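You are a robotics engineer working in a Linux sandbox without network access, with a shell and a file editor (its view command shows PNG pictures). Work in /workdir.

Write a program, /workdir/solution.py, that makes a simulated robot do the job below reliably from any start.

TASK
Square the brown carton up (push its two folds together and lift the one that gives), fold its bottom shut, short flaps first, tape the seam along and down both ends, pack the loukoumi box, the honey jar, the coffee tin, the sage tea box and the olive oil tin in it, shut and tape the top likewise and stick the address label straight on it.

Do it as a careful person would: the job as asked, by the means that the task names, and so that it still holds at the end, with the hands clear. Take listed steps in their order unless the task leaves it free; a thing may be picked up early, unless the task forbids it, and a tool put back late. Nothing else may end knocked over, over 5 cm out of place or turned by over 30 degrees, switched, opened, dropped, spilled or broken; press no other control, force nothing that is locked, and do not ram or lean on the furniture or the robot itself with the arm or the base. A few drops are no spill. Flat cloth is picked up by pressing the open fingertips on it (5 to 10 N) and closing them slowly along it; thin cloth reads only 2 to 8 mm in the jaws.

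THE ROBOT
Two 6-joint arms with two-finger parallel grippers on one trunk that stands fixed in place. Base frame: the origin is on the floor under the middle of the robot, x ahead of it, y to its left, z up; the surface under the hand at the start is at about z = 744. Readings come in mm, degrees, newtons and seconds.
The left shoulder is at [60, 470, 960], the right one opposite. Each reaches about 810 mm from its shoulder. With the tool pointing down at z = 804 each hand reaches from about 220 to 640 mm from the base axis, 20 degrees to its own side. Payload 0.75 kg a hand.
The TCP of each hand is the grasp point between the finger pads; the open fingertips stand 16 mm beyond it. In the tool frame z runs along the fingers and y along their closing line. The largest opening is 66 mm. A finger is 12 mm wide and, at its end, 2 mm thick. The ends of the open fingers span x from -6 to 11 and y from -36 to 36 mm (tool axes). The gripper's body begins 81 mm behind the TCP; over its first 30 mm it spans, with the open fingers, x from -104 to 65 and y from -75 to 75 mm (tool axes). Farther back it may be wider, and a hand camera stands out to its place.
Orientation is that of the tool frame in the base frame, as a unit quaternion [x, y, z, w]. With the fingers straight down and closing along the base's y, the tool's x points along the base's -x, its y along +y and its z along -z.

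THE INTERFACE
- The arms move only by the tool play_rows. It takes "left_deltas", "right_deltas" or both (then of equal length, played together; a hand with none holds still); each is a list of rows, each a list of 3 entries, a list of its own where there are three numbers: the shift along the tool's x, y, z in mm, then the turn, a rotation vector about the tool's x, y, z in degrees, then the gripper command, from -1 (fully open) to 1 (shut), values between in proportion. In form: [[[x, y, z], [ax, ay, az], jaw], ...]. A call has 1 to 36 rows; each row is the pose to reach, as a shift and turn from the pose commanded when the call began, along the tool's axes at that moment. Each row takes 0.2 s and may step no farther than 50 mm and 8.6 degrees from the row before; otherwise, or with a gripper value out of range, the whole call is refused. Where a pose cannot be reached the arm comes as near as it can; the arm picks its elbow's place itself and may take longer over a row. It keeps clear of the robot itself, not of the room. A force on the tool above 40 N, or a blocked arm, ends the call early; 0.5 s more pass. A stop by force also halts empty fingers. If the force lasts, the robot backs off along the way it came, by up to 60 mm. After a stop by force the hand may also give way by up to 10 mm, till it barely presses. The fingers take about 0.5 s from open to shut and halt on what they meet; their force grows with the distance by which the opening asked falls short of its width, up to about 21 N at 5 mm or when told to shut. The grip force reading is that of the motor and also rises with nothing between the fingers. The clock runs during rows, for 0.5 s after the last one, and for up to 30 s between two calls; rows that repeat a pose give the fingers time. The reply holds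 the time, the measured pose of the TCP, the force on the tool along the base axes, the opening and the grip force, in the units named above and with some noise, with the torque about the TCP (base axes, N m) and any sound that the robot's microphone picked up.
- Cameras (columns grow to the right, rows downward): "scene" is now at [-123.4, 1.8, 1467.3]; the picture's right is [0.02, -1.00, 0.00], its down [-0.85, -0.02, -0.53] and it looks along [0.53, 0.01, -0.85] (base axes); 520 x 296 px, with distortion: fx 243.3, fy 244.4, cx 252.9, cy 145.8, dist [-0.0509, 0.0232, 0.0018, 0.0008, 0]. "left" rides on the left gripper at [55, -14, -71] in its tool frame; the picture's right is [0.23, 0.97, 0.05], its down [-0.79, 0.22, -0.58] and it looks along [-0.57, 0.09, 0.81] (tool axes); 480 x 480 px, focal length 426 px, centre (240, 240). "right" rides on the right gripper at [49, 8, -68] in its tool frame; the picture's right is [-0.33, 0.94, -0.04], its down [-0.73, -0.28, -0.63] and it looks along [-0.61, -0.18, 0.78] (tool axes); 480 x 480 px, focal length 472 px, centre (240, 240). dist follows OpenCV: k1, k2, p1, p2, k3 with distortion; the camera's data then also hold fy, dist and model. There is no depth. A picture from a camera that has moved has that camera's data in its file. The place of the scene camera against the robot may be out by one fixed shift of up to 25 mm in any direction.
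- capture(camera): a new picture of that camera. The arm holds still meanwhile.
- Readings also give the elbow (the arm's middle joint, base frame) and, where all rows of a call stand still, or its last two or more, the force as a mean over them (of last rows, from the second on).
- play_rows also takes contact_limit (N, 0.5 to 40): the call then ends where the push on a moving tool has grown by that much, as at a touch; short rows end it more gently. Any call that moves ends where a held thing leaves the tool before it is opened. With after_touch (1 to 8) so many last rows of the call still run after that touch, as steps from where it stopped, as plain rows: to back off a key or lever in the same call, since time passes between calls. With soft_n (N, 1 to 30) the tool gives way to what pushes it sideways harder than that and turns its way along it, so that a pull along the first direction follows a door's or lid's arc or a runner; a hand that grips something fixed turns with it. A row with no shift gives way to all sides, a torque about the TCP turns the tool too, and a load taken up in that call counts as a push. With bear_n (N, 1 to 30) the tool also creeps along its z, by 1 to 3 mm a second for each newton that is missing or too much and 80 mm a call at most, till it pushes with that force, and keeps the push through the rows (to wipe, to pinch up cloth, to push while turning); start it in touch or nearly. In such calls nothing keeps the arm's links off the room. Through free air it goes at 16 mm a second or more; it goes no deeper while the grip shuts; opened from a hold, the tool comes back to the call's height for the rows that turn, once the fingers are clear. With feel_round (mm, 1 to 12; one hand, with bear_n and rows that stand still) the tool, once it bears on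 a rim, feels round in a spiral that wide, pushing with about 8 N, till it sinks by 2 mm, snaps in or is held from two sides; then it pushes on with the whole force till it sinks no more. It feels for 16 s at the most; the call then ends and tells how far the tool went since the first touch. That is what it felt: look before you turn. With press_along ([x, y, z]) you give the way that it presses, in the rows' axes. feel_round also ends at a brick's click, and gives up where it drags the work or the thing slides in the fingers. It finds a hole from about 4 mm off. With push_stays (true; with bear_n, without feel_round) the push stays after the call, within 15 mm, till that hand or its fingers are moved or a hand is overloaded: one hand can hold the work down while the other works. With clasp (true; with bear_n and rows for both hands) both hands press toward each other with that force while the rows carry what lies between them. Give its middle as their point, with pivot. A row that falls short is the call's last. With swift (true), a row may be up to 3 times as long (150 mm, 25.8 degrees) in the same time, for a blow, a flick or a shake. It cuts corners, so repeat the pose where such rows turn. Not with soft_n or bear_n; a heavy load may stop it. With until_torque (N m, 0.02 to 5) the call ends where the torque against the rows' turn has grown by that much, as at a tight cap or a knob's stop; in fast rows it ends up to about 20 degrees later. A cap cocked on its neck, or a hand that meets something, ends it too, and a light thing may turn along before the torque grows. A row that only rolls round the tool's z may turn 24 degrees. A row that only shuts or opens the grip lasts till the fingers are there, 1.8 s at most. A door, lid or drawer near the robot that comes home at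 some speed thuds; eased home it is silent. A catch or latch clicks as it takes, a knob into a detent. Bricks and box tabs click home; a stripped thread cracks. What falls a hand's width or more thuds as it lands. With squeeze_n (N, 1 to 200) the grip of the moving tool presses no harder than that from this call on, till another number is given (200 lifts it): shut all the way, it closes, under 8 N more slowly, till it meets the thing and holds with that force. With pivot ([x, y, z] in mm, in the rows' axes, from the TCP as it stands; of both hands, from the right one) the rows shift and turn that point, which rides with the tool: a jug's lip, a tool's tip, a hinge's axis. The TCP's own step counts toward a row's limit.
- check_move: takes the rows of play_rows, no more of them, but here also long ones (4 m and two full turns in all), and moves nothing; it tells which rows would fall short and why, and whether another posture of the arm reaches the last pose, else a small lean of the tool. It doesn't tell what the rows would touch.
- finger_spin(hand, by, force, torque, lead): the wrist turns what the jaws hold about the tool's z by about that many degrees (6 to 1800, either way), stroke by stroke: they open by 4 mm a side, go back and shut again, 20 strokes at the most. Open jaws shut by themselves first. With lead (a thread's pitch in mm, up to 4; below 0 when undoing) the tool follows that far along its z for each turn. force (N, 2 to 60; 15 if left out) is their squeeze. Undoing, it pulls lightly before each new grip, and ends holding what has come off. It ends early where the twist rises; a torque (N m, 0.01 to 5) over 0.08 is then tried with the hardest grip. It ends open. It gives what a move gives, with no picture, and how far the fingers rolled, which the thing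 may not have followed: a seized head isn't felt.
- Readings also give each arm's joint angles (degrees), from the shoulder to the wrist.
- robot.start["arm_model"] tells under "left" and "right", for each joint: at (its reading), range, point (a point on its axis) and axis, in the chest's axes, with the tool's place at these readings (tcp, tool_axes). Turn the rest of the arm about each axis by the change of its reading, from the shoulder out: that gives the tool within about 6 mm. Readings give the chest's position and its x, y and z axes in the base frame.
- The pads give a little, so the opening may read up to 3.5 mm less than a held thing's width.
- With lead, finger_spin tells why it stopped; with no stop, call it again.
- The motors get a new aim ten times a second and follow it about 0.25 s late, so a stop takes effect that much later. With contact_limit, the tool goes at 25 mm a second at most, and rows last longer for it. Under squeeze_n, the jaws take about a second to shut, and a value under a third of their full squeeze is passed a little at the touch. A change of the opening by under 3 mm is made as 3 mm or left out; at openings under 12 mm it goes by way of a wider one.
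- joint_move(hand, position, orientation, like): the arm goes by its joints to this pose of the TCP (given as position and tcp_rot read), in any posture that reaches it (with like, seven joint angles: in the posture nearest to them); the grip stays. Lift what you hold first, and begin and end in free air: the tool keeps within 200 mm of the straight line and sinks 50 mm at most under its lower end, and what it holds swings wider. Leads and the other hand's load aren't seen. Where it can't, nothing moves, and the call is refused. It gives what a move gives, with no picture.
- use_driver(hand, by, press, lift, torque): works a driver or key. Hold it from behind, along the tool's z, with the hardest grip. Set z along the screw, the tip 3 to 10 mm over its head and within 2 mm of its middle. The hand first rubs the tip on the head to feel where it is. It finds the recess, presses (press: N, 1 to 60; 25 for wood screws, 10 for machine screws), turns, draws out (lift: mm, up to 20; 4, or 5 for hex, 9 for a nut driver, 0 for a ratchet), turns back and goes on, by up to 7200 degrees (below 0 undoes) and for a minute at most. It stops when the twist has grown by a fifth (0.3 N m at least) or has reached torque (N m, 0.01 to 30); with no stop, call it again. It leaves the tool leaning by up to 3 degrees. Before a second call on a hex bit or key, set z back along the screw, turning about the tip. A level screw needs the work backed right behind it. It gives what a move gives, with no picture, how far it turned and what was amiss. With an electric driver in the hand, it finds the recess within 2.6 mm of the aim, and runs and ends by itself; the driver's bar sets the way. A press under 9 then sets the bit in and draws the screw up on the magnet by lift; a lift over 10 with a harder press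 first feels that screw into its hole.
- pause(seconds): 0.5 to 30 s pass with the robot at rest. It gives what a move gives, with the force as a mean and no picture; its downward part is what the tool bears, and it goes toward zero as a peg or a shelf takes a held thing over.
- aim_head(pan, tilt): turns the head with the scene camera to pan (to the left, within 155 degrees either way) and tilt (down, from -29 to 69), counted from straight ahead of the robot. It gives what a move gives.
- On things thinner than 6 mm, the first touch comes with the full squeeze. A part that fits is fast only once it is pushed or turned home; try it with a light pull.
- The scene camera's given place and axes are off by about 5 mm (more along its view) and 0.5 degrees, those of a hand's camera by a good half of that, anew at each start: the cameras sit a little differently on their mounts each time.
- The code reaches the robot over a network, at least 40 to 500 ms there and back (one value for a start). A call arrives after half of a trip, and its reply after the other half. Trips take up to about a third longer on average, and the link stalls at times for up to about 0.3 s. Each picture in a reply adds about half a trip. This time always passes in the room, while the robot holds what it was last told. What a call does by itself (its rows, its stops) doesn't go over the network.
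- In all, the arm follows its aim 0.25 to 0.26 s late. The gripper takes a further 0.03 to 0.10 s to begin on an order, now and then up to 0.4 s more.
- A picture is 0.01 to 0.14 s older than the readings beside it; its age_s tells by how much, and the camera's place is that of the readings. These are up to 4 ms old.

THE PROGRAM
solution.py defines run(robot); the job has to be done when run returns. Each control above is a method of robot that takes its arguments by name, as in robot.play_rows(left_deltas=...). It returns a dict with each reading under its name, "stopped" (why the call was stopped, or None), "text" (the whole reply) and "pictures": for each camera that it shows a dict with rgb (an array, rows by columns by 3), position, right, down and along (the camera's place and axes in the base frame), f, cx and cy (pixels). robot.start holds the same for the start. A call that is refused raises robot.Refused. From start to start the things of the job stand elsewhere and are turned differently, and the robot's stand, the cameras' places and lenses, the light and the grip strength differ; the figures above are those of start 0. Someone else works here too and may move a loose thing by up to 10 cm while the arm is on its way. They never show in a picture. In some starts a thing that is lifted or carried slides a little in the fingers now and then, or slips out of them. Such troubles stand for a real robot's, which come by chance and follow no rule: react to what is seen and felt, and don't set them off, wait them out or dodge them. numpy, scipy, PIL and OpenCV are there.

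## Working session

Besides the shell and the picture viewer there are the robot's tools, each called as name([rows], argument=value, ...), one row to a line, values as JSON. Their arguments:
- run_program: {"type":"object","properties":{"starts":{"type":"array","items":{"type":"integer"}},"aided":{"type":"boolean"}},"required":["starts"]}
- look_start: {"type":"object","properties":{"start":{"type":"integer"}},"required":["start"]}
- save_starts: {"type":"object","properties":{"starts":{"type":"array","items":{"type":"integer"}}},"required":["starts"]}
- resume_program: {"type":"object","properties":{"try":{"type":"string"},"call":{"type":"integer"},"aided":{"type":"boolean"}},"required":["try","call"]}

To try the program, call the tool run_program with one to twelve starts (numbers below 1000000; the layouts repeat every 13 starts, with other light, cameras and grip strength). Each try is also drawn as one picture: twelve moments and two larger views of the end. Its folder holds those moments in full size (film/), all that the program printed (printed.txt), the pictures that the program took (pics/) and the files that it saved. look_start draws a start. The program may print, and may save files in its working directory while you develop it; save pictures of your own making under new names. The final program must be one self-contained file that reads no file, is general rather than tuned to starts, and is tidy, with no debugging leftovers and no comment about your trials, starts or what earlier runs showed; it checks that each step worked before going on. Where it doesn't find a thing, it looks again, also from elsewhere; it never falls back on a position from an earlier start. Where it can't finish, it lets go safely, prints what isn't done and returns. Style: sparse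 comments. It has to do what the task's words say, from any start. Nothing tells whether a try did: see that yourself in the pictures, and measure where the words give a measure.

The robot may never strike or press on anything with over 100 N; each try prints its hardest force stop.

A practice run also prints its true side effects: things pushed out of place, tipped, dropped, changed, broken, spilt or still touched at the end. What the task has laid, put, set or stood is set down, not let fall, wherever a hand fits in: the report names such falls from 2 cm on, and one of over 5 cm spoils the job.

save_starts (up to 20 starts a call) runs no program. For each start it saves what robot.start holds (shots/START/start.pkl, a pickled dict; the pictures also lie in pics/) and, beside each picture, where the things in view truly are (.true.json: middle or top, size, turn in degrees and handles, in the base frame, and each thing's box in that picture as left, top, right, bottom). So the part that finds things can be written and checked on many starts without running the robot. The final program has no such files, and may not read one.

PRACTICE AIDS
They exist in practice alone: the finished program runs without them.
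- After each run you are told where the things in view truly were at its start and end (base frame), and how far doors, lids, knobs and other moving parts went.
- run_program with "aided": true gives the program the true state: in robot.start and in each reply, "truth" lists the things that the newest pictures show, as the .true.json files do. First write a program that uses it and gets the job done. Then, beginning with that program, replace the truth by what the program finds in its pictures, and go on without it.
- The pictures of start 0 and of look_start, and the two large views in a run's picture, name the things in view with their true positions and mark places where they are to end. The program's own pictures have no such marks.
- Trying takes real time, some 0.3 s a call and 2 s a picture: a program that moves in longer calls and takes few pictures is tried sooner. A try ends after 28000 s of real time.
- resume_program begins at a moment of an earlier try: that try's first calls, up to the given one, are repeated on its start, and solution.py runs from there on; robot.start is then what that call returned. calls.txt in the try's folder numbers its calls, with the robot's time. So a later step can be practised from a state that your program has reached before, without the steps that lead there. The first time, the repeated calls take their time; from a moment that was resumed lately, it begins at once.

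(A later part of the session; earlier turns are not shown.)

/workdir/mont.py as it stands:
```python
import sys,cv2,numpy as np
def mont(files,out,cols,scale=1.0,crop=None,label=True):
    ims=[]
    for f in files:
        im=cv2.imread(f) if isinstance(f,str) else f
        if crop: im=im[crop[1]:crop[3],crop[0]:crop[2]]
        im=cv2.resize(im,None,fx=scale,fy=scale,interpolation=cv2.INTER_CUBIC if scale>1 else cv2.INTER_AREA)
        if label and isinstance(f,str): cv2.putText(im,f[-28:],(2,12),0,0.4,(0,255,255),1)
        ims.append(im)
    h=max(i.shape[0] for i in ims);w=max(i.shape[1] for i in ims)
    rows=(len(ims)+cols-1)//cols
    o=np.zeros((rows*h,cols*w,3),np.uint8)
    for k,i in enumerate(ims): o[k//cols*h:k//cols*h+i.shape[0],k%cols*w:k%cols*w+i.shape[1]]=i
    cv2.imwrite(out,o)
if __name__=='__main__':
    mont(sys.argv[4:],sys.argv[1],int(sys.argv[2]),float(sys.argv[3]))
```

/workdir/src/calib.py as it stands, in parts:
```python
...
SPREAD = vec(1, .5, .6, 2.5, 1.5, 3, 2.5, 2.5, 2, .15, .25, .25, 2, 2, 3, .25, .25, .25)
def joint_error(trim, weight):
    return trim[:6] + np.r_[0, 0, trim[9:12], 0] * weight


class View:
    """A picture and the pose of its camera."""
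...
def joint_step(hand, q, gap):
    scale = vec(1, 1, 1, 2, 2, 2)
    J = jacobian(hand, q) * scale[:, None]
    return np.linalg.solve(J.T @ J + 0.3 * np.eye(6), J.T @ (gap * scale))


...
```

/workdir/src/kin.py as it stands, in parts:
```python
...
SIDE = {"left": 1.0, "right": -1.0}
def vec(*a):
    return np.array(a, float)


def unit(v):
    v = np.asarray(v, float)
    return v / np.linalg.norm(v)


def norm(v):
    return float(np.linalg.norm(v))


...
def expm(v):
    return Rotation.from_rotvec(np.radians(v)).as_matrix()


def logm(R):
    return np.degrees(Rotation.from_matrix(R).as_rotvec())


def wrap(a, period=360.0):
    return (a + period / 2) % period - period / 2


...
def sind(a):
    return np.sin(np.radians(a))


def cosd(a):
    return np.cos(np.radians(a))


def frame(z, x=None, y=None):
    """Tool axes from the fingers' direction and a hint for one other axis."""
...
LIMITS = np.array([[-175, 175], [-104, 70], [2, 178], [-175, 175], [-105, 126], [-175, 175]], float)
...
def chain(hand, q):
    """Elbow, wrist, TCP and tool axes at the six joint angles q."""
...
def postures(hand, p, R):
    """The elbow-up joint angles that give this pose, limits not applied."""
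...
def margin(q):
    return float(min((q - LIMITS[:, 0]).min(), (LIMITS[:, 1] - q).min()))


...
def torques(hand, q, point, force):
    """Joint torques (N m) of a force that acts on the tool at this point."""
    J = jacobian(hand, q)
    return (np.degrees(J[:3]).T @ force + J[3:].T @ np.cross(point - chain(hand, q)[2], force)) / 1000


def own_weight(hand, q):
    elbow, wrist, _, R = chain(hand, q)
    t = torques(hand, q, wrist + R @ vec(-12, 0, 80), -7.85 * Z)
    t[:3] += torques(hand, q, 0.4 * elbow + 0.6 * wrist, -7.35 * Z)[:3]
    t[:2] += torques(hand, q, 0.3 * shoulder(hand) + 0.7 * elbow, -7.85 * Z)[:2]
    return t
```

```bash
cd /workdir; cat > src/motion.py <<'E'


# ---------------------------------------------------------------- motion

class Trouble(Exception):
    """A step did not work."""


SAG = vec(0, .17, .09, .75, .48, 1.5)          # degrees per N m of the arm's own weight
GIVE = vec(.1, .3, .15, .9, .6, 1.5)           # degrees per N m of outer load
RUB = vec(.12, .31, .39, .25, .25, .25)        # degrees by which a joint trails
RUB_LOAD = vec(0, .065, .03, 0, 0, 0)
OPEN, SHUT, TIP = -1.0, 1.0, 16.0
DOWN = frame(-Z, x=-X)
NO_PUSH = np.zeros(3)


def jaw_for(width):
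    return float(np.clip(1 - width / 33.0, -1, 1))


class Way:
    """A waypoint: the TCP's true pose, the jaw command and the force to exert there."""

    def __init__(self, p, R, jaw=None, push=NO_PUSH):
        self.p, self.R, self.jaw, self.push = np.asarray(p, float), R, jaw, np.asarray(push, float)


def tip_at(point, R, jaw=None, push=NO_PUSH):
    return Way(point - TIP * R[:, 2], R, jaw, push)


class Arm:
    def __init__(self, name, start):
        self.name, self.side = name, SIDE[name]
        self.trim = np.zeros(len(SPREAD))
        self.read(start)
        camera, R = View(start["pictures"][name]), Rotation.from_quat(start[name + "_tcp_rot"]).as_matrix()
        self.mount = R.T @ (camera.p - start[name + "_position"]), R.T @ camera.R
        self.aim, self.aim_q = Way(self.p, self.R, OPEN), self.q.copy()
        self.sent = None
        self.trail, self.bias = np.zeros(6), np.zeros(6)
        self.load, self.load_at, self.push_at = 0.0, np.zeros(3), np.zeros(3)

    def read(self, reply):
        n = self.name
        q = np.delete(reply[n + "_joint angles"], 2)
        _, _, p, R = chain(n, q)
        told = Rotation.from_quat(reply[n + "_tcp_rot"]).as_matrix()
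        self.q = q + joint_step(n, q, np.r_[reply[n + "_position"] - p, logm(told @ R.T)])
        self.true_q = self.q + joint_error(self.trim, own_weight(n, self.q))
        _, _, p, self.R = chain(n, self.true_q)
        self.p = p + self.trim[6:9]
        self.tip = self.p + TIP * self.R[:, 2]
        self.force, self.width = vec(*reply[n + "_ft_force"]), reply[n + "_grip_width"]

    def solve(self, p, R, near=None, slack=1.0):
        """The posture for this pose that is nearest to near, if it is within the limits."""
        qs = postures(self.name, p - self.trim[6:9], R)
        if near is not None:
            qs = sorted(qs, key=lambda q: np.abs(wrap(q - near)).sum())[:1]
        qs = [q for q in qs if margin(q - self.trim[:6]) >= slack and q[2] > 20]
        return qs[0] if qs else None

    def command(self, q, way, trail):
        """The pose to ask for so that the soft joints come to rest at q."""
        weight = own_weight(self.name, q)
        outer = torques(self.name, q, way.p + way.R @ self.load_at, -self.load * Z)
        outer -= torques(self.name, q, way.p + way.R @ self.push_at, way.push)
        asked = q - joint_error(self.trim, weight) - SAG * weight - GIVE * outer + self.bias
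        asked += (RUB + RUB_LOAD * np.abs(weight + outer)) * trail
        return chain(self.name, np.clip(asked, LIMITS[:, 0] + 0.3, LIMITS[:, 1] - 0.3))[2:]


class Rig:
    def __init__(self, robot):
        self.robot = robot
        self.left, self.right = Arm("left", robot.start), Arm("right", robot.start)
        self.arms = (self.left, self.right)

    def call(self, name, **args):
        try:
            reply = getattr(self.robot, name)(**args)
        except self.robot.Refused as why:
            raise Trouble(f"{name} was refused: {why}")
        if "left_position" in reply:
            for arm in self.arms:
                arm.read(reply)
        return reply

    def jump(self, arm, p, R, q=None):
        """Goes by the joints, through free air."""
        q = arm.solve(p, R) if q is None else q
        if q is None:
            raise Trouble(f"out of the {arm.name} hand's reach")
        way = Way(p, R, arm.aim.jaw)
        arm.bias = np.zeros(6)
        trail = np.clip(arm.trail + (q - arm.aim_q) / 0.15, -1, 1)
        sent = arm.command(q, way, trail)
        reply = self.call("joint_move", hand=arm.name, position=sent[0].tolist(), like=np.insert(q, 2, 0).tolist(),
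                          orientation=Rotation.from_matrix(sent[1]).as_quat().tolist())
        arm.aim, arm.aim_q, arm.trail, arm.sent = way, q, trail, sent
        self.check(reply, [arm])

    def check(self, reply, arms):
        if reply["stopped"]:
            for arm in arms:
                arm.aim, arm.aim_q, arm.sent = Way(arm.p, arm.R, arm.aim.jaw), arm.true_q, None
            raise Trouble(f"the arm was stopped: {reply['stopped']}")

    def move(self, arm, *ways, **how):
        self.move_both({arm: ways}, **how)

    def move_both(self, paths, step=25.0, turn=6.0, **options):
        """Straight lines through the waypoints; the hands reach their k-th waypoints together."""
        for arm in paths:
            if arm.sent is None:
                self.jump(arm, arm.aim.p, arm.aim.R, arm.aim_q)
        rows = {arm: [(arm.aim, arm.aim_q, arm.trail, arm.sent)] for arm in paths}
        for k in range(max(map(len, paths.values()))):
            legs = {arm: (rows[arm][-1][0], ways[min(k, len(ways) - 1)]) for arm, ways in paths.items()}
            n = max(max(norm(b.p - a.p) / step, norm(logm(a.R.T @ b.R)) / turn, norm(b.push - a.push) / 3, 1)
                    for a, b in legs.values())
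            n = int(np.ceil(n - 1e-6))
            for arm, (a, b) in legs.items():
                spin = logm(a.R.T @ b.R)
                for t in np.arange(1, n + 1) / n:
                    way = Way(a.p + t * (b.p - a.p), a.R @ expm(t * spin), a.jaw if b.jaw is None else b.jaw,
                              a.push + t * (b.push - a.push))
                    _, before, trail, _ = rows[arm][-1]
                    q = arm.solve(way.p, way.R, before)
                    if q is None or np.abs(q - before).max() > 45:
                        raise Trouble(f"out of the {arm.name} hand's reach")
                    trail = np.clip(trail + (q - before) / 0.15, -1, 1)
                    rows[arm].append((way, q, trail, arm.command(q, way, trail)))
        self.play(rows, options)

    def play(self, rows, options):
        total, first = len(next(iter(rows.values()))), 1
        while first < total:
            end = first + 1
            while end < min(total, first + 36) and all(
                    norm(logm(arm.sent[1].T @ r[end][3][1])) < 150 for arm, r in rows.items()):
                end += 1
            deltas = {}
            for arm, r in rows.items():
                p0, R0 = arm.sent
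                deltas[arm.name + "_deltas"] = [[(R0.T @ (p - p0)).tolist(), logm(R0.T @ R).tolist(), way.jaw]
                                                for way, _, _, (p, R) in r[first:end]]
            reply = self.call("play_rows", **deltas, **options)
            for arm, r in rows.items():
                arm.aim, arm.aim_q, arm.trail, arm.sent = r[end - 1]
            self.check(reply, rows)
            first = end

    def jaws(self, arm, jaw, rows=3, **options):
        self.move(arm, *[Way(arm.aim.p, arm.aim.R, jaw, arm.aim.push)] * rows, **options)

    def look(self, arm=None):
        camera = arm.name if arm else "scene"
        return View(self.call("capture", camera=camera)["pictures"][camera], arm)
E
cat > src/dev.py <<'E'


import pickle, json, os, time, traceback
np.set_printoptions(precision=1, suppress=True, linewidth=190)
LOG = open("log.txt", "w")
REC, VIEWS, TRUTH = [], [], {}
DEV = dict(n=0)


def log(*a):
    print(*a, file=LOG, flush=True)


def carton_line():
    s = ""
    for k, t in sorted(TRUTH.items()):
        if t["n"] >= DEV["moved"]:
            if "now" in t:
                s += " " + "".join(w[0] for w in k.split()[2:]) + "=%.0f" % t["now"]
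            elif k in ("brown carton", "red tape gun"):
                s += f" [{k.split()[-1]} {t['centre']} y{t['yaw']} t{t['tilt']}]"
            elif k == "brown carton inside":
                s += f" [in {t['top']} y{t['yaw']}]"
    return s.replace(".0", "")


_call, _look = Rig.call, Rig.look
DEV["moved"] = 0


def dev_call(self, name, **kw):
    DEV["n"] += 1
    r = _call(self, name, **kw)
    for t in r.get("truth", []) if name == "capture" else []:
        TRUTH[t["name"]] = dict(t, n=DEV["n"])
    if name != "capture":
        DEV["moved"] = DEV["n"]
        REC.append(dict(n=DEV["n"], f=name, kw=kw, r={k: v for k, v in r.items() if k not in ("truth", "text")}))
        extra = [l for l in r["text"].split("\n") if not l.startswith(("left_", "right_", "chest", "head", "time", "truth")) and "allow a turn" not in l]
        if extra:
            log(DEV["n"], "  !!", extra)
    return r


_check = Rig.check


def dev_check(self, reply, arms):
    for a in arms:
        log(DEV["n"], a.name[0], "p", a.p.round(), "e", a.p - a.aim.p, logm(a.R @ a.aim.R.T), "q", a.q.round(), "F", a.force.round(), "w", a.width)
        REC[-1][a.name] = dict(q=a.q, true_q=a.true_q, aim_q=a.aim_q, sent=a.sent, p=a.p, R=a.R, aim=(a.aim.p, a.aim.R, a.aim.push), trail=a.trail)
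    _check(self, reply, arms)


def dev_look(self, arm=None):
    v = _look(self, arm)
    v.n = DEV["n"]
    v.truth = {k: t for k, t in TRUTH.items() if t["n"] >= DEV["moved"]}
    v.arms = {a.name: (a.true_q, a.trim, a.width) for a in self.arms}
    VIEWS.append(v)
    log(DEV["n"], "pic", arm.name if arm else "scene", carton_line())
    return v


Rig.call, Rig.look, Rig.check = dev_call, dev_look, dev_check


def dev_rig(robot, start, call=0):
    DEV["n"] = call
    s = robot.start
    first = pickle.load(open(f"/workdir/shots/{start}/start.pkl", "rb"))
    s["pictures"] = first["pictures"]
    for t in s.get("truth", []):
        TRUTH[t["name"]] = dict(t, n=call)
    rig = Rig(robot)
    cal = pickle.load(open(f"/workdir/cal/{start}.pkl", "rb"))
    for a, t in zip(rig.arms, cal["trims"]):
        a.trim, a.mount = t, cal["mount"][a.name]
        a.read(s)
        a.aim, a.aim_q = Way(a.p, a.R, SHUT if s[a.name + "_gripper_force"] > 5 or a.width < 3 else jaw_for(a.width)), a.true_q
    rig.table = cal["table"]
    return rig


def run(robot):
    try:
        main(robot)
    except Exception:
        log(traceback.format_exc())
    pickle.dump(REC, open("rec.pkl", "wb"))
    pickle.dump([vars(v) for v in VIEWS], open("views.pkl", "wb"))

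E
cat > sheet.py <<'E'
#!/usr/bin/env python3
"""sheet.py RUN[:start] cams(l/r/s) [from] [to] [cols] [scale] [out] ; numbers are call numbers"""
import sys,glob,cv2,numpy as np,os,pickle
from mont import mont
def rundir(s):
    s=str(s).split(':')
    if s[0]=='last': s[0]=sorted(os.listdir('/workdir/runs'))[-1].split('_')[0]
    return sorted(glob.glob('/workdir/runs/%03d_*'%int(s[0])+('start'+s[1] if len(s)>1 else '')))[0]
if __name__=='__main__':
  a=sys.argv[2:]+[None]*6
  lo=int(a[1] or 1);hi=int(a[2] or 99999)
  ims=[]
  for v in pickle.load(open(rundir(sys.argv[1])+'/views.pkl','rb')):
    c=v['hand'] or 'scene'
    if c[0] in a[0] and lo<=v['n']<=hi:
        im=v['rgb'][:,:,::-1]
        if c!='scene':
            k=int(np.round(np.degrees(np.arctan2(v['R'][2,0],-v['R'][2,1]))/90))
            im=np.rot90(im,k).copy()
        else:
            q=(np.array([400,-150,850])-v['p'])@v['R'];u=q[:2]/q[2]*v['focal']+v['centre'];w=int(v['focal'][0]*float(os.environ.get('Z',0.75)))
            im=cv2.resize(cv2.getRectSubPix(im.copy(),(w,w),tuple(u)),(480,480),interpolation=cv2.INTER_CUBIC)
        im=(255*(im/255.)**0.75).astype(np.uint8)
        cv2.putText(im,str(v['n'])+c[0],(3,26),0,1,(0,255,255),2); ims.append(im)
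  mont(ims,a[5] or '/workdir/v/a.png',int(a[3] or 5),float(a[4] or 0.6)); print(len(ims))
E
cat > mk <<'E'
#!/bin/bash
cd /workdir; cat src/kin.py src/calib.py src/motion.py src/dev.py "$@" > solution.py; python3 -m py_compile solution.py
E
cat > lg <<'E'
#!/bin/bash
cd /workdir; d=$(python3 -c "from sheet import rundir;print(rundir('${1:-last}'))"); sed -E 's/\. /  /g; s/\.\]/]/g; s/ +/ /g; s/\[ /[/g' $d/log.txt
E
chmod +x mk lg
cat > e1.py <<'E'
def main(robot):
    g=dev_rig(robot,0);L,R=g.arms;T=g.table
    a=vec(cosd(-81),sind(-81),0);b=np.cross(Z,a);c=vec(462,-140,T)
    def P(u,v,z): return c+u*a+v*b+z*Z
    RL=frame(a*sind(40)-Z*cosd(40),x=-a)
    RR=frame(-a*sind(45)-Z*cosd(45),x=a)
    g.move_both({L:[Way(vec(330,300,1050),DOWN,SHUT)],R:[Way(vec(380,-400,1050),DOWN,SHUT)]})
    g.call('aim_head',pan=-8,tilt=48)
    g.look()
    g.jump(R,tip_at(P(305,0,100),RR).p,RR)
    g.jump(L,tip_at(P(-140,0,150),RL).p,RL)
    g.move_both({L:[tip_at(P(-132,0,20),RL)],R:[tip_at(P(305,0,20),RR)]})
    g.move_both({L:[tip_at(P(-132,0,8),RL)],R:[tip_at(P(305,0,8),RR)]},step=4)
    g.move_both({L:[tip_at(P(-132,0,-2),RL)],R:[tip_at(P(305,0,-2),RR)]},step=4)
    g.look(L);g.look(R)
    g.move_both({L:[tip_at(P(-124,0,0),RL)],R:[tip_at(P(280,0,2),RR)]},step=4)
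    g.look(L);g.look(R)
    for t in (1,5,12,25,45,65,85):
        g.move(R,tip_at(P(120+148*cosd(t),0,148*sind(t)),RR),step=6)
        g.look(R);g.look()
    g.look(L)
E
./mk e1.py
```

```text
(no output)
```

run_program(starts=[0], aided=true)

```text
start 0: the program ran to its end; ended at 31 s after 37 calls; force stops 0; side effects: parcel label feed is still touched; picture: runs/007_start0/film.png
truly, at the start (base frame, mm): loukoumi box middle [358.0, 102.0, 761.0], turned 27.0 degrees; brown carton inside top [418.0, -147.0, 828.0], turned -81.0 degrees; honey jar middle [561.0, 271.0, 775.0], turned -93.0 degrees; coffee tin middle [426.0, 236.0, 782.0], turned 5.0 degrees; sage tea box middle [335.0, 230.0, 779.0], turned -167.0 degrees; olive oil tin middle [671.0, 144.0, 782.0], turned -80.0 degrees; address label middle [486.0, 102.0, 819.0], turned -76.0 degrees; brown carton left bottom flap middle [370.0, -115.0, 753.0], turned to 0.0 degrees (shut 90.0, open 0.0); brown carton front bottom flap middle [372.0, -155.0, 746.0], turned to 0.0 degrees (shut 90.0, open 0.0); label feeder middle [511.0, 108.0, 782.0], turned -76.0 degrees; brown carton left wall middle [456.0, -101.0, 753.0], turned to 2.0 degrees (shut 90.0, open 0.0); brown carton back bottom flap middle [398.0, -313.0, 756.0], turned to 0.0 degrees (shut 90.0, open 0.0); brown carton left top flap middle [542.0, -87.0, 753.0], turned to 0.0 degrees (shut 90.0, open 0.0); brown carton back wall middle [488.0, -298.0, 756.0], turned to 178.0 degrees (shut 90.0, open 0.0); brown carton front top flap middle [552.0, -126.0, 746.0], turned to 0.0 degrees (shut 90.0, open 0.0); brown carton back top flap middle [578.0, -284.0, 756.0], turned to 0.0 degrees (shut 90.0, open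 0.0)
truly, at the end (base frame, mm): brown carton middle [460.0, -124.0, 746.0], turned -81.0 degrees; loukoumi box middle [358.0, 102.0, 761.0], turned 27.0 degrees; brown carton inside top [416.0, -131.0, 828.0], turned -81.0 degrees; coffee tin middle [426.0, 236.0, 782.0], turned 5.0 degrees; sage tea box middle [335.0, 230.0, 779.0], turned -167.0 degrees; olive oil tin middle [671.0, 144.0, 782.0], turned -80.0 degrees; address label middle [486.0, 102.0, 820.0], turned -76.0 degrees; brown carton left wall middle [453.0, -84.0, 753.0], turned to 2.0 degrees (shut 90.0, open 0.0); brown carton left bottom flap middle [367.0, -98.0, 753.0], turned to 0.0 degrees (shut 90.0, open 0.0); brown carton left top flap middle [539.0, -70.0, 753.0], turned to 0.0 degrees (shut 90.0, open 0.0); brown carton front bottom flap middle [369.0, -138.0, 746.0], turned to 0.0 degrees (shut 90.0, open 0.0); label feeder middle [511.0, 108.0, 782.0], turned -76.0 degrees; brown carton back wall middle [485.0, -281.0, 756.0], turned to 178.0 degrees (shut 90.0, open 0.0); brown carton front top flap middle [550.0, -109.0, 746.0], turned to 0.0 degrees (shut 90.0, open 0.0); brown carton back bottom flap middle [395.0, -296.0, 756.0], turned to 0.0 degrees (shut 90.0, open 0.0); brown carton back top flap middle [575.0, -267.0, 756.0], turned to 0.0 degrees (shut 90.0, open 0.0)
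truly, parts that move: brown carton left bottom flap turns from 90 (shut) to 0 (open) degrees: 0 at the start, 0 to 0 on the way, 0 at the end; brown carton front bottom flap turns from 90 (shut) to 0 (open) degrees: 0 at the start, 0 to 0 on the way, 0 at the end; brown carton left wall turns from 90 (shut) to 0 (open) degrees: 2 at the start, 2 to 2 on the way, 2 at the end; brown carton back bottom flap turns from 90 (shut) to 0 (open) degrees: 0 at the start, 0 to 0 on the way, 0 at the end; brown carton left top flap turns from 90 (shut) to 0 (open) degrees: 0 at the start, 0 to 0 on the way, 0 at the end; brown carton back wall turns from 90 (shut) to 0 (open) degrees: 178 at the start, 178 to 178 on the way, 178 at the end; brown carton front top flap turns from 90 (shut) to 0 (open) degrees: 0 at the start, 0 to 0 on the way, 0 at the end; brown carton back top flap turns from 90 (shut) to 0 (open) degrees: 0 at the start, 0 to 0 on the way, 0 at the end
```

```bash
cd /workdir; ./lg | grep -v 'pic [lr]'; python3 sheet.py last lrs
```

```text
1 l p [364 203 1022] e [0.2 0.1 0 ] [0.1 -0.1 -0 ] q [41 8 87 -0 86 41] F [2 -3 1] w 66.1
2 r p [331 -129 1030] e [-0.4 0.2 -0 ] [0.1 0.1 -0 ] q [52 16 75 0 91 52] F [-1 0 -1] w 66.1
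3 l p [329 300 1049] e [-0.5 0.2 -0.6] [0 0 -0] q [32 -8 101 1 88 36] F [8 -5 2] w 0.0
3 r p [378 -399 1051] e [-1.9 0.6 0.7] [0.1 0.1 0.1] q [13 -6 99 1 88 10] F [8 2 2] w 0.0
5 pic scene bbf=0 btf=0 bw=178 fbf=0 ftf=0 [in [418, -147, 828] y-81] lbf=0 lw=2 [gun [618, -587, 773] y40 t0]
6 r p [512 -452 857] e [0.8 0 1.5] [-0.1 -0.1 -0.2] q [-14 39 83 41 82 -130] F [-10 2 2] w 0.0
7 l p [439 9 908] e [0.1 0.4 1.5] [0 -0 0.1] q [42 33 80 39 41 -58] F [-10 7 1] w 0.0
8 l p [441 -7 787] e [0.9 -7.9 11.1] [-0.6 -1.3 -0.7] q [44 47 80 55 30 -78] F [-2 1 4] w 0.0
8 r p [512 -452 777] e [0.1 0.2 1.5] [0.1 0 -0.1] q [-14 48 83 43 75 -137] F [-10 2 4] w 0.0
9 l p [442 -10 782] e [1.9 -10.8 18 ] [-1.5 -1.8 -0.6] q [44 48 80 58 29 -80] F [-3 1 11] w 0.0
9 r p [512 -452 765] e [0.5 0 2.1] [0.2 0 0.2] q [-14 50 82 43 75 -138] F [-10 2 5] w 0.0
10 l p [442 -14 778] e [2 -14.6 23.9] [-2 -2.6 -1.2] q [44 49 80 59 29 -83] F [-1 -1 16] w 0.0
10 r p [512 -452 761] e [0.9 0 8.1] [0.4 -0 0.1] q [-14 50 82 43 75 -138] F [-12 -1 15] w 0.0
13 l p [440 -16 774] e [-0.6 -8.5 17.6] [-1 -1.8 -1.2] q [44 50 78 56 29 -79] F [-17 14 19] w 0.0
13 r p [510 -436 762] e [2.2 -8.2 4.4] [-0.1 -0.3 -1.1] q [-13 49 85 45 72 -137] F [9 -5 -5] w 0.0
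16 r p [506 -417 762] e [0.6 -1.2 3.8] [-0 -0.2 -0.2] q [-10 48 87 46 70 -137] F [10 -4 -4] w 0.0
18 pic scene [carton [460, -124, 746] y-81 t0] bw=178 fbf=0 ftf=0 [in [416, -131, 828] y-81] lbf=0 ltf=0 lw=2 rtf=-0 rw=2
19 r p [504 -415 770] e [-1.4 0.3 1.4] [0 0.1 0.1] q [-10 47 87 45 71 -137] F [9 -1 -7] w 0.0
21 pic scene [carton [460, -124, 746] y-81 t0] bw=178 fbf=0 ftf=0 [in [416, -131, 828] y-81] lbf=0 ltf=0 lw=2 rtf=-0 rw=2
22 r p [504 -413 786] e [-1.2 -0 0.4] [-0.1 -0.1 0.1] q [-10 45 88 45 72 -135] F [11 -2 -8] w 0.0
24 pic scene [carton [460, -124, 746] y-81 t0] bw=178 fbf=0 ftf=0 [in [416, -131, 828] y-81] lbf=0 ltf=0 lw=2 rtf=-0 rw=2
25 r p [501 -402 819] e [-2.4 0.1 1 ] [-0.1 -0.1 0 ] q [-9 40 90 45 73 -132] F [10 -2 -6] w 0.0
27 pic scene [carton [460, -124, 746] y-81 t0] bbf=0 btf=0 bw=178 fbf=0 ftf=0 [in [416, -131, 828] y-81] lbf=0 ltf=0 lw=2
28 r p [499 -372 861] e [-0.4 0.7 1 ] [-0.2 0 0.1] q [-5 34 91 46 75 -127] F [12 -1 -5] w 0.0
30 pic scene [carton [460, -124, 746] y-81 t0] bbf=0 btf=0 bw=178 fbf=0 ftf=0 [in [416, -131, 828] y-81] lbf=0 ltf=0 lw=2
31 r p [492 -332 890] e [-0.7 -0.3 0.1] [0.2 0.1 -0.2] q [-0 30 93 47 74 -122] F [12 0 -5] w 0.0
33 pic scene [carton [460, -124, 746] y-81 t0] bbf=0 btf=0 bw=178 fbf=0 ftf=0 [in [416, -131, 828] y-81] lbf=0 ltf=0 lw=2
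34 r p [483 -282 903] e [-1.1 0.2 0.3] [0.1 -0.1 -0 ] q [6 27 94 49 71 -117] F [12 1 -3] w 0.0
36 pic scene [carton [460, -124, 746] y-81 t0] bbf=0 btf=0 bw=178 fbf=0 ftf=0 [in [416, -131, 828] y-81] lbf=0 ltf=0 lw=2
20
```

View /workdir/v/a.png

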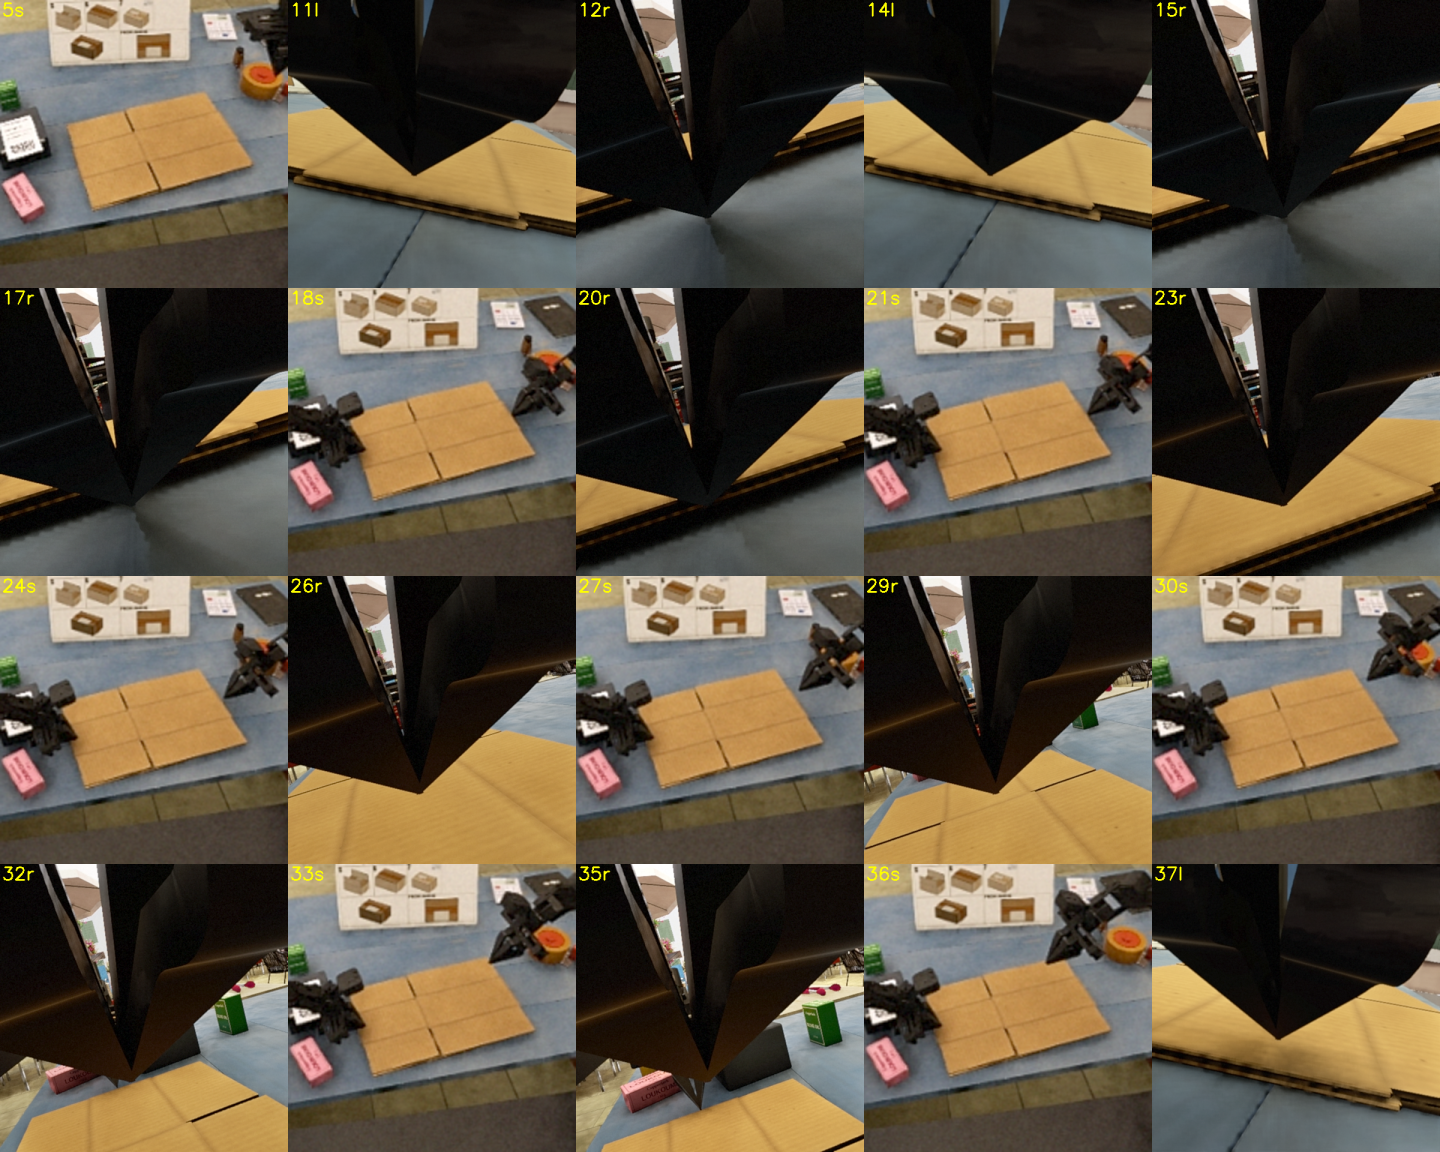

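```bash
cd /workdir; cat > e1.py <<'E'
def main(robot):
    g=dev_rig(robot,0);L,R=g.arms;T=g.table
    a=vec(cosd(-81),sind(-81),0);b=np.cross(Z,a);c=vec(462,-140,T)
    def P(u,v,z): return c+u*a+v*b+z*Z
    RL=frame(unit(a+b*.5)*sind(14)-Z*cosd(14),x=-a)
    RR=frame(-a*sind(45)-Z*cosd(45),y=a)
    g.move_both({L:[Way(vec(330,300,1050),DOWN,jaw_for(40))],R:[Way(vec(380,-400,1050),DOWN,jaw_for(30))]})
    g.call('aim_head',pan=-8,tilt=48)
    def F(u,z): return tip_at(P(u,0,z)-15*RR[:,1],RR)
    g.jump(R,F(305,100).p,RR)
    g.jump(L,tip_at(P(-140,-10,100),RL).p,RL)
    g.move_both({L:[tip_at(P(-132,-10,20),RL)],R:[F(305,20)]})
    g.move_both({L:[tip_at(P(-132,-10,6),RL)],R:[F(305,6)]},step=4)
    g.move_both({L:[tip_at(P(-132,-10,-4),RL)],R:[F(305,-4)]},step=4)
    g.move_both({L:[tip_at(P(-127,-10,0),RL)],R:[F(280,0)]},step=4)
    g.look(L);g.look(R)
    for t in (0,5,12,25,45,65,85):
        g.move(R,F(120+146*cosd(t),146*sind(t)),step=6)
        g.look()
        if t<20: g.look(R)
    g.look(L)
E
sed -i 's/y=a)/y=-a)/; s/-15\*RR/+15*RR*0@X-15*RR/' e1.py; ./mk e1.py
```

```text
(no output)
```

run_program(starts=[0], aided=true)

```text
start 0: the program ran to its end; ended at 13 s after 9 calls; force stops 1, the hardest at 40 N; side effects: none; picture: runs/008_start0/film.png
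truly, at the start (base frame, mm): loukoumi box middle [358.0, 102.0, 761.0], turned 27.0 degrees; brown carton inside top [418.0, -147.0, 828.0], turned -81.0 degrees; honey jar middle [561.0, 271.0, 775.0], turned -93.0 degrees; coffee tin middle [426.0, 236.0, 782.0], turned 5.0 degrees; sage tea box middle [335.0, 230.0, 779.0], turned -167.0 degrees; olive oil tin middle [671.0, 144.0, 782.0], turned -80.0 degrees; address label middle [486.0, 102.0, 819.0], turned -76.0 degrees; brown carton left bottom flap middle [370.0, -115.0, 753.0], turned to 0.0 degrees (shut 90.0, open 0.0); brown carton front bottom flap middle [372.0, -155.0, 746.0], turned to 0.0 degrees (shut 90.0, open 0.0); label feeder middle [511.0, 108.0, 782.0], turned -76.0 degrees; brown carton left wall middle [456.0, -101.0, 753.0], turned to 2.0 degrees (shut 90.0, open 0.0); brown carton back bottom flap middle [398.0, -313.0, 756.0], turned to 0.0 degrees (shut 90.0, open 0.0); brown carton left top flap middle [542.0, -87.0, 753.0], turned to 0.0 degrees (shut 90.0, open 0.0); brown carton back wall middle [488.0, -298.0, 756.0], turned to 178.0 degrees (shut 90.0, open 0.0); brown carton front top flap middle [552.0, -126.0, 746.0], turned to 0.0 degrees (shut 90.0, open 0.0); brown carton back top flap middle [578.0, -284.0, 756.0], turned to 0.0 degrees (shut 90.0, open 0.0)
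truly, at the end (base frame, mm): loukoumi box middle [358.0, 102.0, 761.0], turned 27.0 degrees; brown carton inside top [418.0, -147.0, 828.0], turned -81.0 degrees; honey jar middle [561.0, 271.0, 775.0], turned -93.0 degrees; coffee tin middle [426.0, 236.0, 782.0], turned 5.0 degrees; sage tea box middle [335.0, 230.0, 779.0], turned -167.0 degrees; olive oil tin middle [671.0, 144.0, 782.0], turned -80.0 degrees; address label middle [486.0, 102.0, 819.0], turned -76.0 degrees; brown carton left wall middle [456.0, -101.0, 753.0], turned to 2.0 degrees (shut 90.0, open 0.0); brown carton left bottom flap middle [370.0, -115.0, 753.0], turned to 0.0 degrees (shut 90.0, open 0.0); brown carton right wall middle [494.0, -338.0, 749.0], turned to 2.0 degrees (shut 90.0, open 0.0); brown carton left top flap middle [542.0, -87.0, 753.0], turned to 0.0 degrees (shut 90.0, open 0.0); label feeder middle [511.0, 108.0, 782.0], turned -76.0 degrees; brown carton right top flap middle [581.0, -324.0, 749.0], turned to -0.0 degrees (shut 90.0, open 0.0); brown carton front bottom flap middle [372.0, -155.0, 746.0], turned to 0.0 degrees (shut 90.0, open 0.0); red tape gun middle [618.0, -587.0, 773.0], turned 40.0 degrees; brown carton back wall middle [488.0, -298.0, 756.0], turned to 178.0 degrees (shut 90.0, open 0.0)
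truly, parts that move: brown carton left bottom flap turns from 90 (shut) to 0 (open) degrees: 0 at the start, 0 to 0 on the way, 0 at the end; brown carton front bottom flap turns from 90 (shut) to 0 (open) degrees: 0 at the start, 0 to 0 on the way, 0 at the end; brown carton left wall turns from 90 (shut) to 0 (open) degrees: 2 at the start, 2 to 2 on the way, 2 at the end; brown carton back bottom flap turns from 90 (shut) to 0 (open) degrees: 0 at the start, 0 to 0 on the way, 0 at the end; brown carton left top flap turns from 90 (shut) to 0 (open) degrees: 0 at the start, 0 to 0 on the way, 0 at the end; brown carton back wall turns from 90 (shut) to 0 (open) degrees: 178 at the start, 178 to 178 on the way, 178 at the end; brown carton front top flap turns from 90 (shut) to 0 (open) degrees: 0 at the start, 0 to 0 on the way, 0 at the end; brown carton back top flap turns from 90 (shut) to 0 (open) degrees: 0 at the start, 0 to 0 on the way, 0 at the end
```

```bash
cd /workdir; ./lg | grep -v 'pic [lr]' | tail -n +8; python3 sheet.py last lrs
```

```text
7 r p [515 -464 767] e [1.4 -1.1 2.5] [-0.1 -0.2 -0.3] q [-16 50 81 42 76 -47] F [-13 2 8] w 29.3
8 l p [430 -10 770] e [1 -2.1 4.7] [-0.7 -0.3 0.3] q [52 55 59 1 53 -26] F [-2 3 3] w 39.9
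8 r p [515 -466 766] e [2 -2.9 14.8] [0.7 0.1 -0.7] q [-16 51 81 43 76 -47] F [-20 -0 25] w 25.8
9 !! ['stops so far: 1, the hardest at 40 N', 'stopped in row 3 (right hand): the force on the tool passed its limit at 40 N (the readings are from after the stop); the commanded pose is now the measured one']
9 l p [429 -9 764] e [0.2 -1.4 8.4] [-0.5 -0 0.2] q [52 55 59 2 53 -26] F [-2 4 3] w 40.3
9 r p [515 -465 767] e [1.9 -2.5 25.9] [1.5 0.5 -0.8] q [-16 51 80 43 77 -47] F [-3 1 5] w 28.1
Traceback (most recent call last):
 File "solution.py", line 534, in run
 main(robot)
 ~~~~^^^^^^^
 File "solution.py", line 553, in main
 g.move_both({L:[tip_at(P(-132,-10,-4),RL)],R:[F(305,-4)]},step=4)
 ~~~~~~~~~~~^^^^^^^^^^^^^^^^^^^^^^^^^^^^^^^^^^^^^^^^^^^^^^^^^^^^^^
 File "solution.py", line 422, in move_both
 self.play(rows, options)
 ~~~~~~~~~^^^^^^^^^^^^^^^
 File "solution.py", line 439, in play
 self.check(reply, rows)
 ~~~~~~~~~~^^^^^^^^^^^^^
 File "solution.py", line 499, in dev_check
 _check(self, reply, arms)
 ~~~~~~^^^^^^^^^^^^^^^^^^^
 File "solution.py", line 395, in check
 raise Trouble(f"the arm was stopped: {reply['stopped']}")
<run_path>.Trouble: the arm was stopped: stopped in row 3 (right hand): the force on the tool passed its limit at 40 N (the readings are from after the stop); the commanded pose is now the measured one
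Traceback (most recent call last):
  File "/workdir/sheet.py", line 25, in <module>
    mont(ims,a[5] or '/workdir/v/a.png',int(a[3] or 5),float(a[4] or 0.6)); print(len(ims))
    ~~~~^^^^^^^^^^^^^^^^^^^^^^^^^^^^^^^^^^^^^^^^^^^^^^^^^^^^^^^^^^^^^^^^^^
  File "/workdir/mont.py", line 10, in mont
    h=max(i.shape[0] for i in ims);w=max(i.shape[1] for i in ims)
ValueError: max() iterable argument is empty
```

View /workdir/v/a.png

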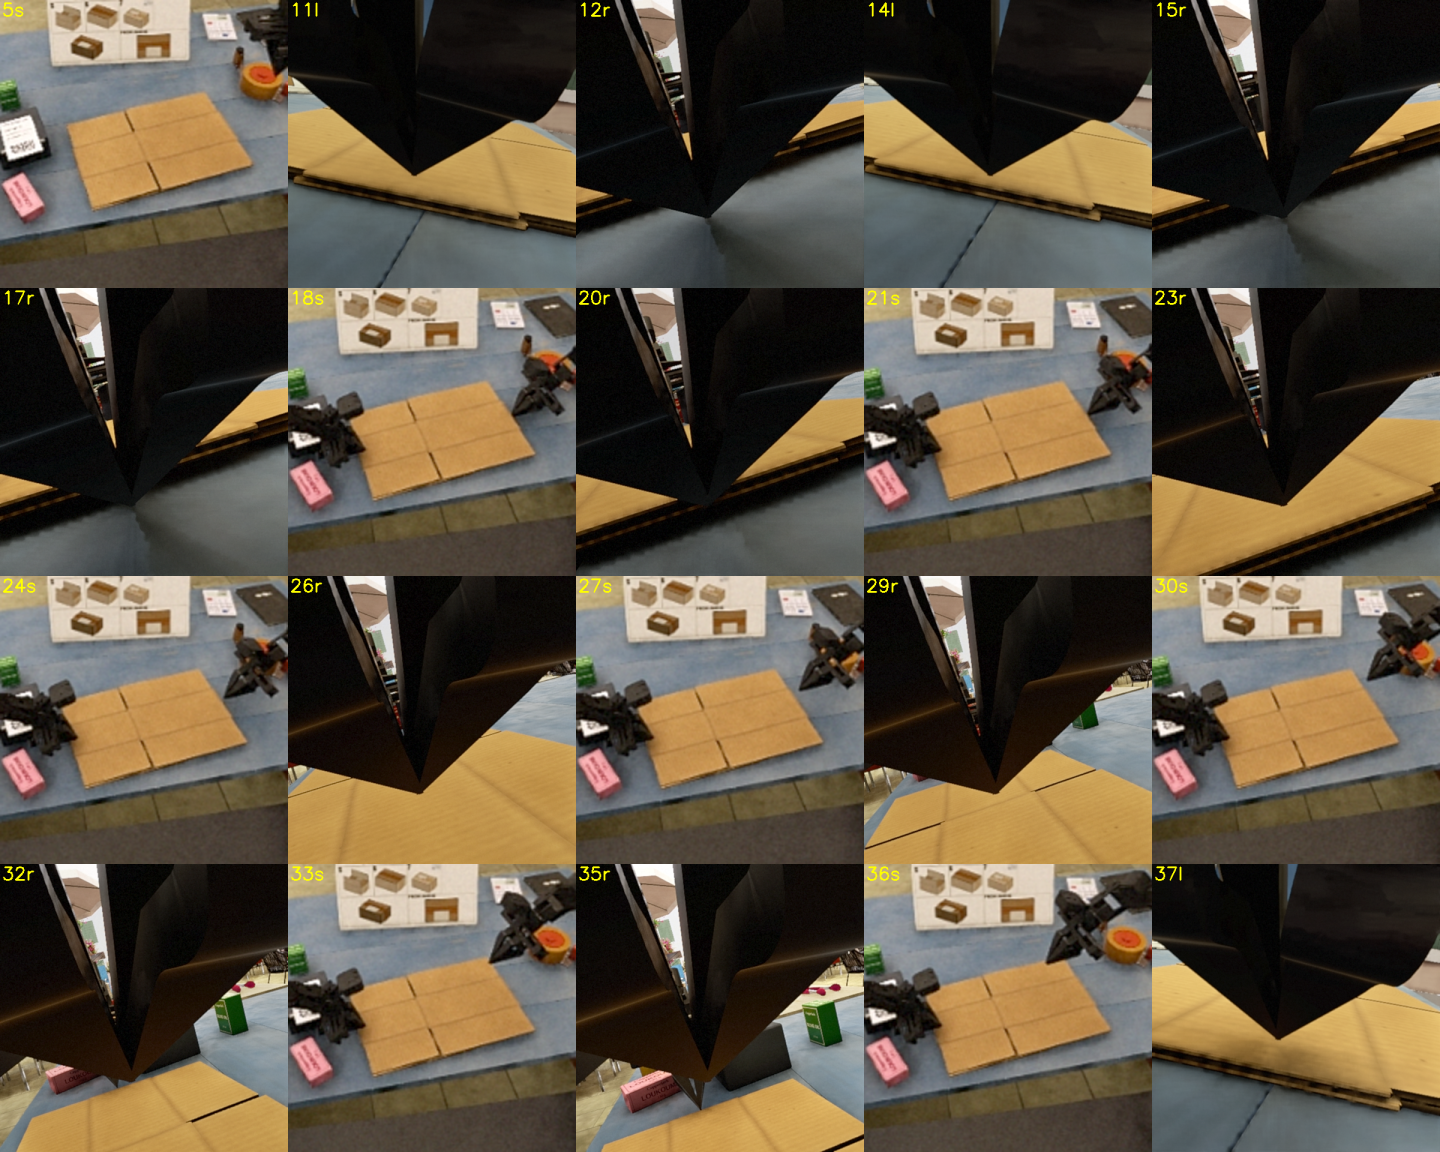

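```bash
cd /workdir; sed -i 's/+15\*RR\*0@X-15\*RR/+15*RR/' e1.py; ./mk e1.py
```

```text
(no output)
```

run_program(starts=[0], aided=true)

```text
start 0: the program ran to its end; ended at 29 s after 30 calls; force stops 0; side effects: gift carton left is still touched; gift carton right is still touched; gift carton back is still touched; picture: runs/009_start0/film.png
truly, at the start (base frame, mm): loukoumi box middle [358.0, 102.0, 761.0], turned 27.0 degrees; brown carton inside top [418.0, -147.0, 828.0], turned -81.0 degrees; honey jar middle [561.0, 271.0, 775.0], turned -93.0 degrees; coffee tin middle [426.0, 236.0, 782.0], turned 5.0 degrees; sage tea box middle [335.0, 230.0, 779.0], turned -167.0 degrees; olive oil tin middle [671.0, 144.0, 782.0], turned -80.0 degrees; address label middle [486.0, 102.0, 819.0], turned -76.0 degrees; brown carton left bottom flap middle [370.0, -115.0, 753.0], turned to 0.0 degrees (shut 90.0, open 0.0); brown carton front bottom flap middle [372.0, -155.0, 746.0], turned to 0.0 degrees (shut 90.0, open 0.0); label feeder middle [511.0, 108.0, 782.0], turned -76.0 degrees; brown carton left wall middle [456.0, -101.0, 753.0], turned to 2.0 degrees (shut 90.0, open 0.0); brown carton back bottom flap middle [398.0, -313.0, 756.0], turned to 0.0 degrees (shut 90.0, open 0.0); brown carton left top flap middle [542.0, -87.0, 753.0], turned to 0.0 degrees (shut 90.0, open 0.0); brown carton back wall middle [488.0, -298.0, 756.0], turned to 178.0 degrees (shut 90.0, open 0.0); brown carton front top flap middle [552.0, -126.0, 746.0], turned to 0.0 degrees (shut 90.0, open 0.0); brown carton back top flap middle [578.0, -284.0, 756.0], turned to 0.0 degrees (shut 90.0, open 0.0)
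truly, at the end (base frame, mm): brown carton middle [460.0, -118.0, 806.0], turned -79.0 degrees; loukoumi box middle [358.0, 102.0, 761.0], turned 27.0 degrees; brown carton inside top [409.0, -86.0, 877.0], turned -79.0 degrees; honey jar middle [561.0, 271.0, 775.0], turned -93.0 degrees; coffee tin middle [426.0, 236.0, 782.0], turned 5.0 degrees; sage tea box middle [335.0, 230.0, 779.0], turned -167.0 degrees; olive oil tin middle [671.0, 144.0, 782.0], turned -80.0 degrees; address label middle [486.0, 102.0, 819.0], turned -76.0 degrees; brown carton back wall middle [485.0, -249.0, 895.0], turned to 178.0 degrees (shut 90.0, open 0.0); brown carton left wall middle [453.0, -80.0, 792.0], turned to 2.0 degrees (shut 90.0, open 0.0); brown carton back bottom flap middle [395.0, -266.0, 895.0], turned to 0.0 degrees (shut 90.0, open 0.0); brown carton back top flap middle [575.0, -232.0, 894.0], turned to 0.0 degrees (shut 90.0, open 0.0); brown carton left bottom flap middle [367.0, -96.0, 792.0], turned to 0.0 degrees (shut 90.0, open 0.0); brown carton left top flap middle [539.0, -64.0, 792.0], turned to 0.0 degrees (shut 90.0, open 0.0); brown carton front bottom flap middle [371.0, -134.0, 806.0], turned to -0.0 degrees (shut 90.0, open 0.0); label feeder middle [511.0, 108.0, 782.0], turned -76.0 degrees
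truly, parts that move: brown carton left bottom flap turns from 90 (shut) to 0 (open) degrees: 0 at the start, 0 to 0 on the way, 0 at the end; brown carton front bottom flap turns from 90 (shut) to 0 (open) degrees: 0 at the start, 0 to 0 on the way, -0 at the end; brown carton left wall turns from 90 (shut) to 0 (open) degrees: 2 at the start, 2 to 2 on the way, 2 at the end; brown carton back bottom flap turns from 90 (shut) to 0 (open) degrees: 0 at the start, 0 to 0 on the way, 0 at the end; brown carton left top flap turns from 90 (shut) to 0 (open) degrees: 0 at the start, 0 to 0 on the way, 0 at the end; brown carton back wall turns from 90 (shut) to 0 (open) degrees: 178 at the start, 178 to 178 on the way, 178 at the end; brown carton front top flap turns from 90 (shut) to 0 (open) degrees: 0 at the start, 0 to 0 on the way, 0 at the end; brown carton back top flap turns from 90 (shut) to 0 (open) degrees: 0 at the start, 0 to 0 on the way, 0 at the end
```

```bash
cd /workdir; ./lg | grep -v 'pic [lr]' | tail -n +10; python3 sheet.py last lrs
```

```text
8 r p [511 -443 774] e [1 -1.2 1.9] [-0.2 -0.4 -0.3] q [-13 48 84 44 74 -47] F [-9 2 4] w 30.0
9 l p [431 -10 764] e [1.6 -1.7 8.4] [-0.4 -0.2 -0.1] q [51 56 58 2 53 -27] F [-8 10 12] w 40.7
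9 r p [511 -444 767] e [1.6 -2.1 4.8] [0.1 -0.3 -0.3] q [-13 49 84 44 74 -47] F [-10 1 10] w 28.9
10 l p [432 -11 764] e [1.8 1.8 4.3] [-0 0 0.3] q [52 56 57 1 54 -26] F [-12 17 7] w 40.3
10 r p [507 -420 768] e [0.8 -2.3 1.6] [-0.1 -0.5 -0.5] q [-11 47 87 46 71 -47] F [10 -4 -5] w 30.0
13 r p [504 -408 768] e [0.3 -4.8 1.8] [-0.1 -0.2 -0.6] q [-9 47 89 46 70 -47] F [11 -4 -6] w 30.4
14 pic scene [carton [461, -133, 746] y-81 t0] bbf=0 bw=178 [in [417, -140, 828] y-81] lbf=0 ltf=0 lw=2 rtf=-0 rw=2
16 r p [503 -408 779] e [-0.4 -5.6 0.5] [-0.3 -0.1 -0.5] q [-9 45 89 46 70 -46] F [12 -3 -7] w 30.4
17 pic scene [carton [460, -133, 750] y-81 t2] bbf=0 bw=178 [in [416, -138, 831] y-81] lbf=0 ltf=0 lw=2 rtf=-0 rw=2
19 r p [503 -407 797] e [-0.2 -6.6 0.4] [-0.4 -0.3 -0.7] q [-9 42 90 46 71 -44] F [10 -4 -7] w 30.4
20 pic scene [carton [460, -133, 755] y-81 t4] bbf=0 bw=178 [in [415, -134, 837] y-81] lbf=0 ltf=0 lw=2 rtf=-0 rw=2
22 r p [500 -394 828] e [-1.4 -4.3 0.2] [-0.3 -0.1 -0.4] q [-8 38 91 45 73 -41] F [10 -3 -6] w 30.4
23 pic scene [carton [460, -132, 766] y-81 t10] bbf=0 btf=0 bw=178 [in [414, -125, 847] y-81] lbf=0 ltf=0 lw=2 rtf=-0 rw=2
24 r p [497 -364 870] e [-0 -3.2 0.4] [0 -0 -0.3] q [-4 33 92 46 75 -36] F [10 -3 -6] w 30.0
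25 pic scene [carton [461, -128, 783] y-80 t18] bbf=0 btf=0 bw=178 [in [412, -111, 861] y-80] lbf=0 ltf=0 lw=2 rtf=-0 rw=2
26 r p [491 -322 898] e [0.4 -2.2 -0.4] [0 -0.2 -0.4] q [1 28 93 48 73 -30] F [12 0 -5] w 30.0
27 pic scene [carton [460, -122, 797] y-80 t25] bbf=0 btf=0 bw=178 [in [410, -96, 871] y-80] lbf=0 ltf=0 lw=2 rtf=-0 rw=2
28 r p [490 -293 915] e [7.4 -20.8 3.6] [-0.2 -0.9 -2.3] q [5 26 93 49 70 -26] F [7 -7 0] w 30.8
29 pic scene [carton [460, -118, 806] y-79 t30] bbf=0 btf=0 bw=178 [in [409, -86, 877] y-79] lbf=0 ltf=0 lw=2 rtf=-0 rw=2
13
```

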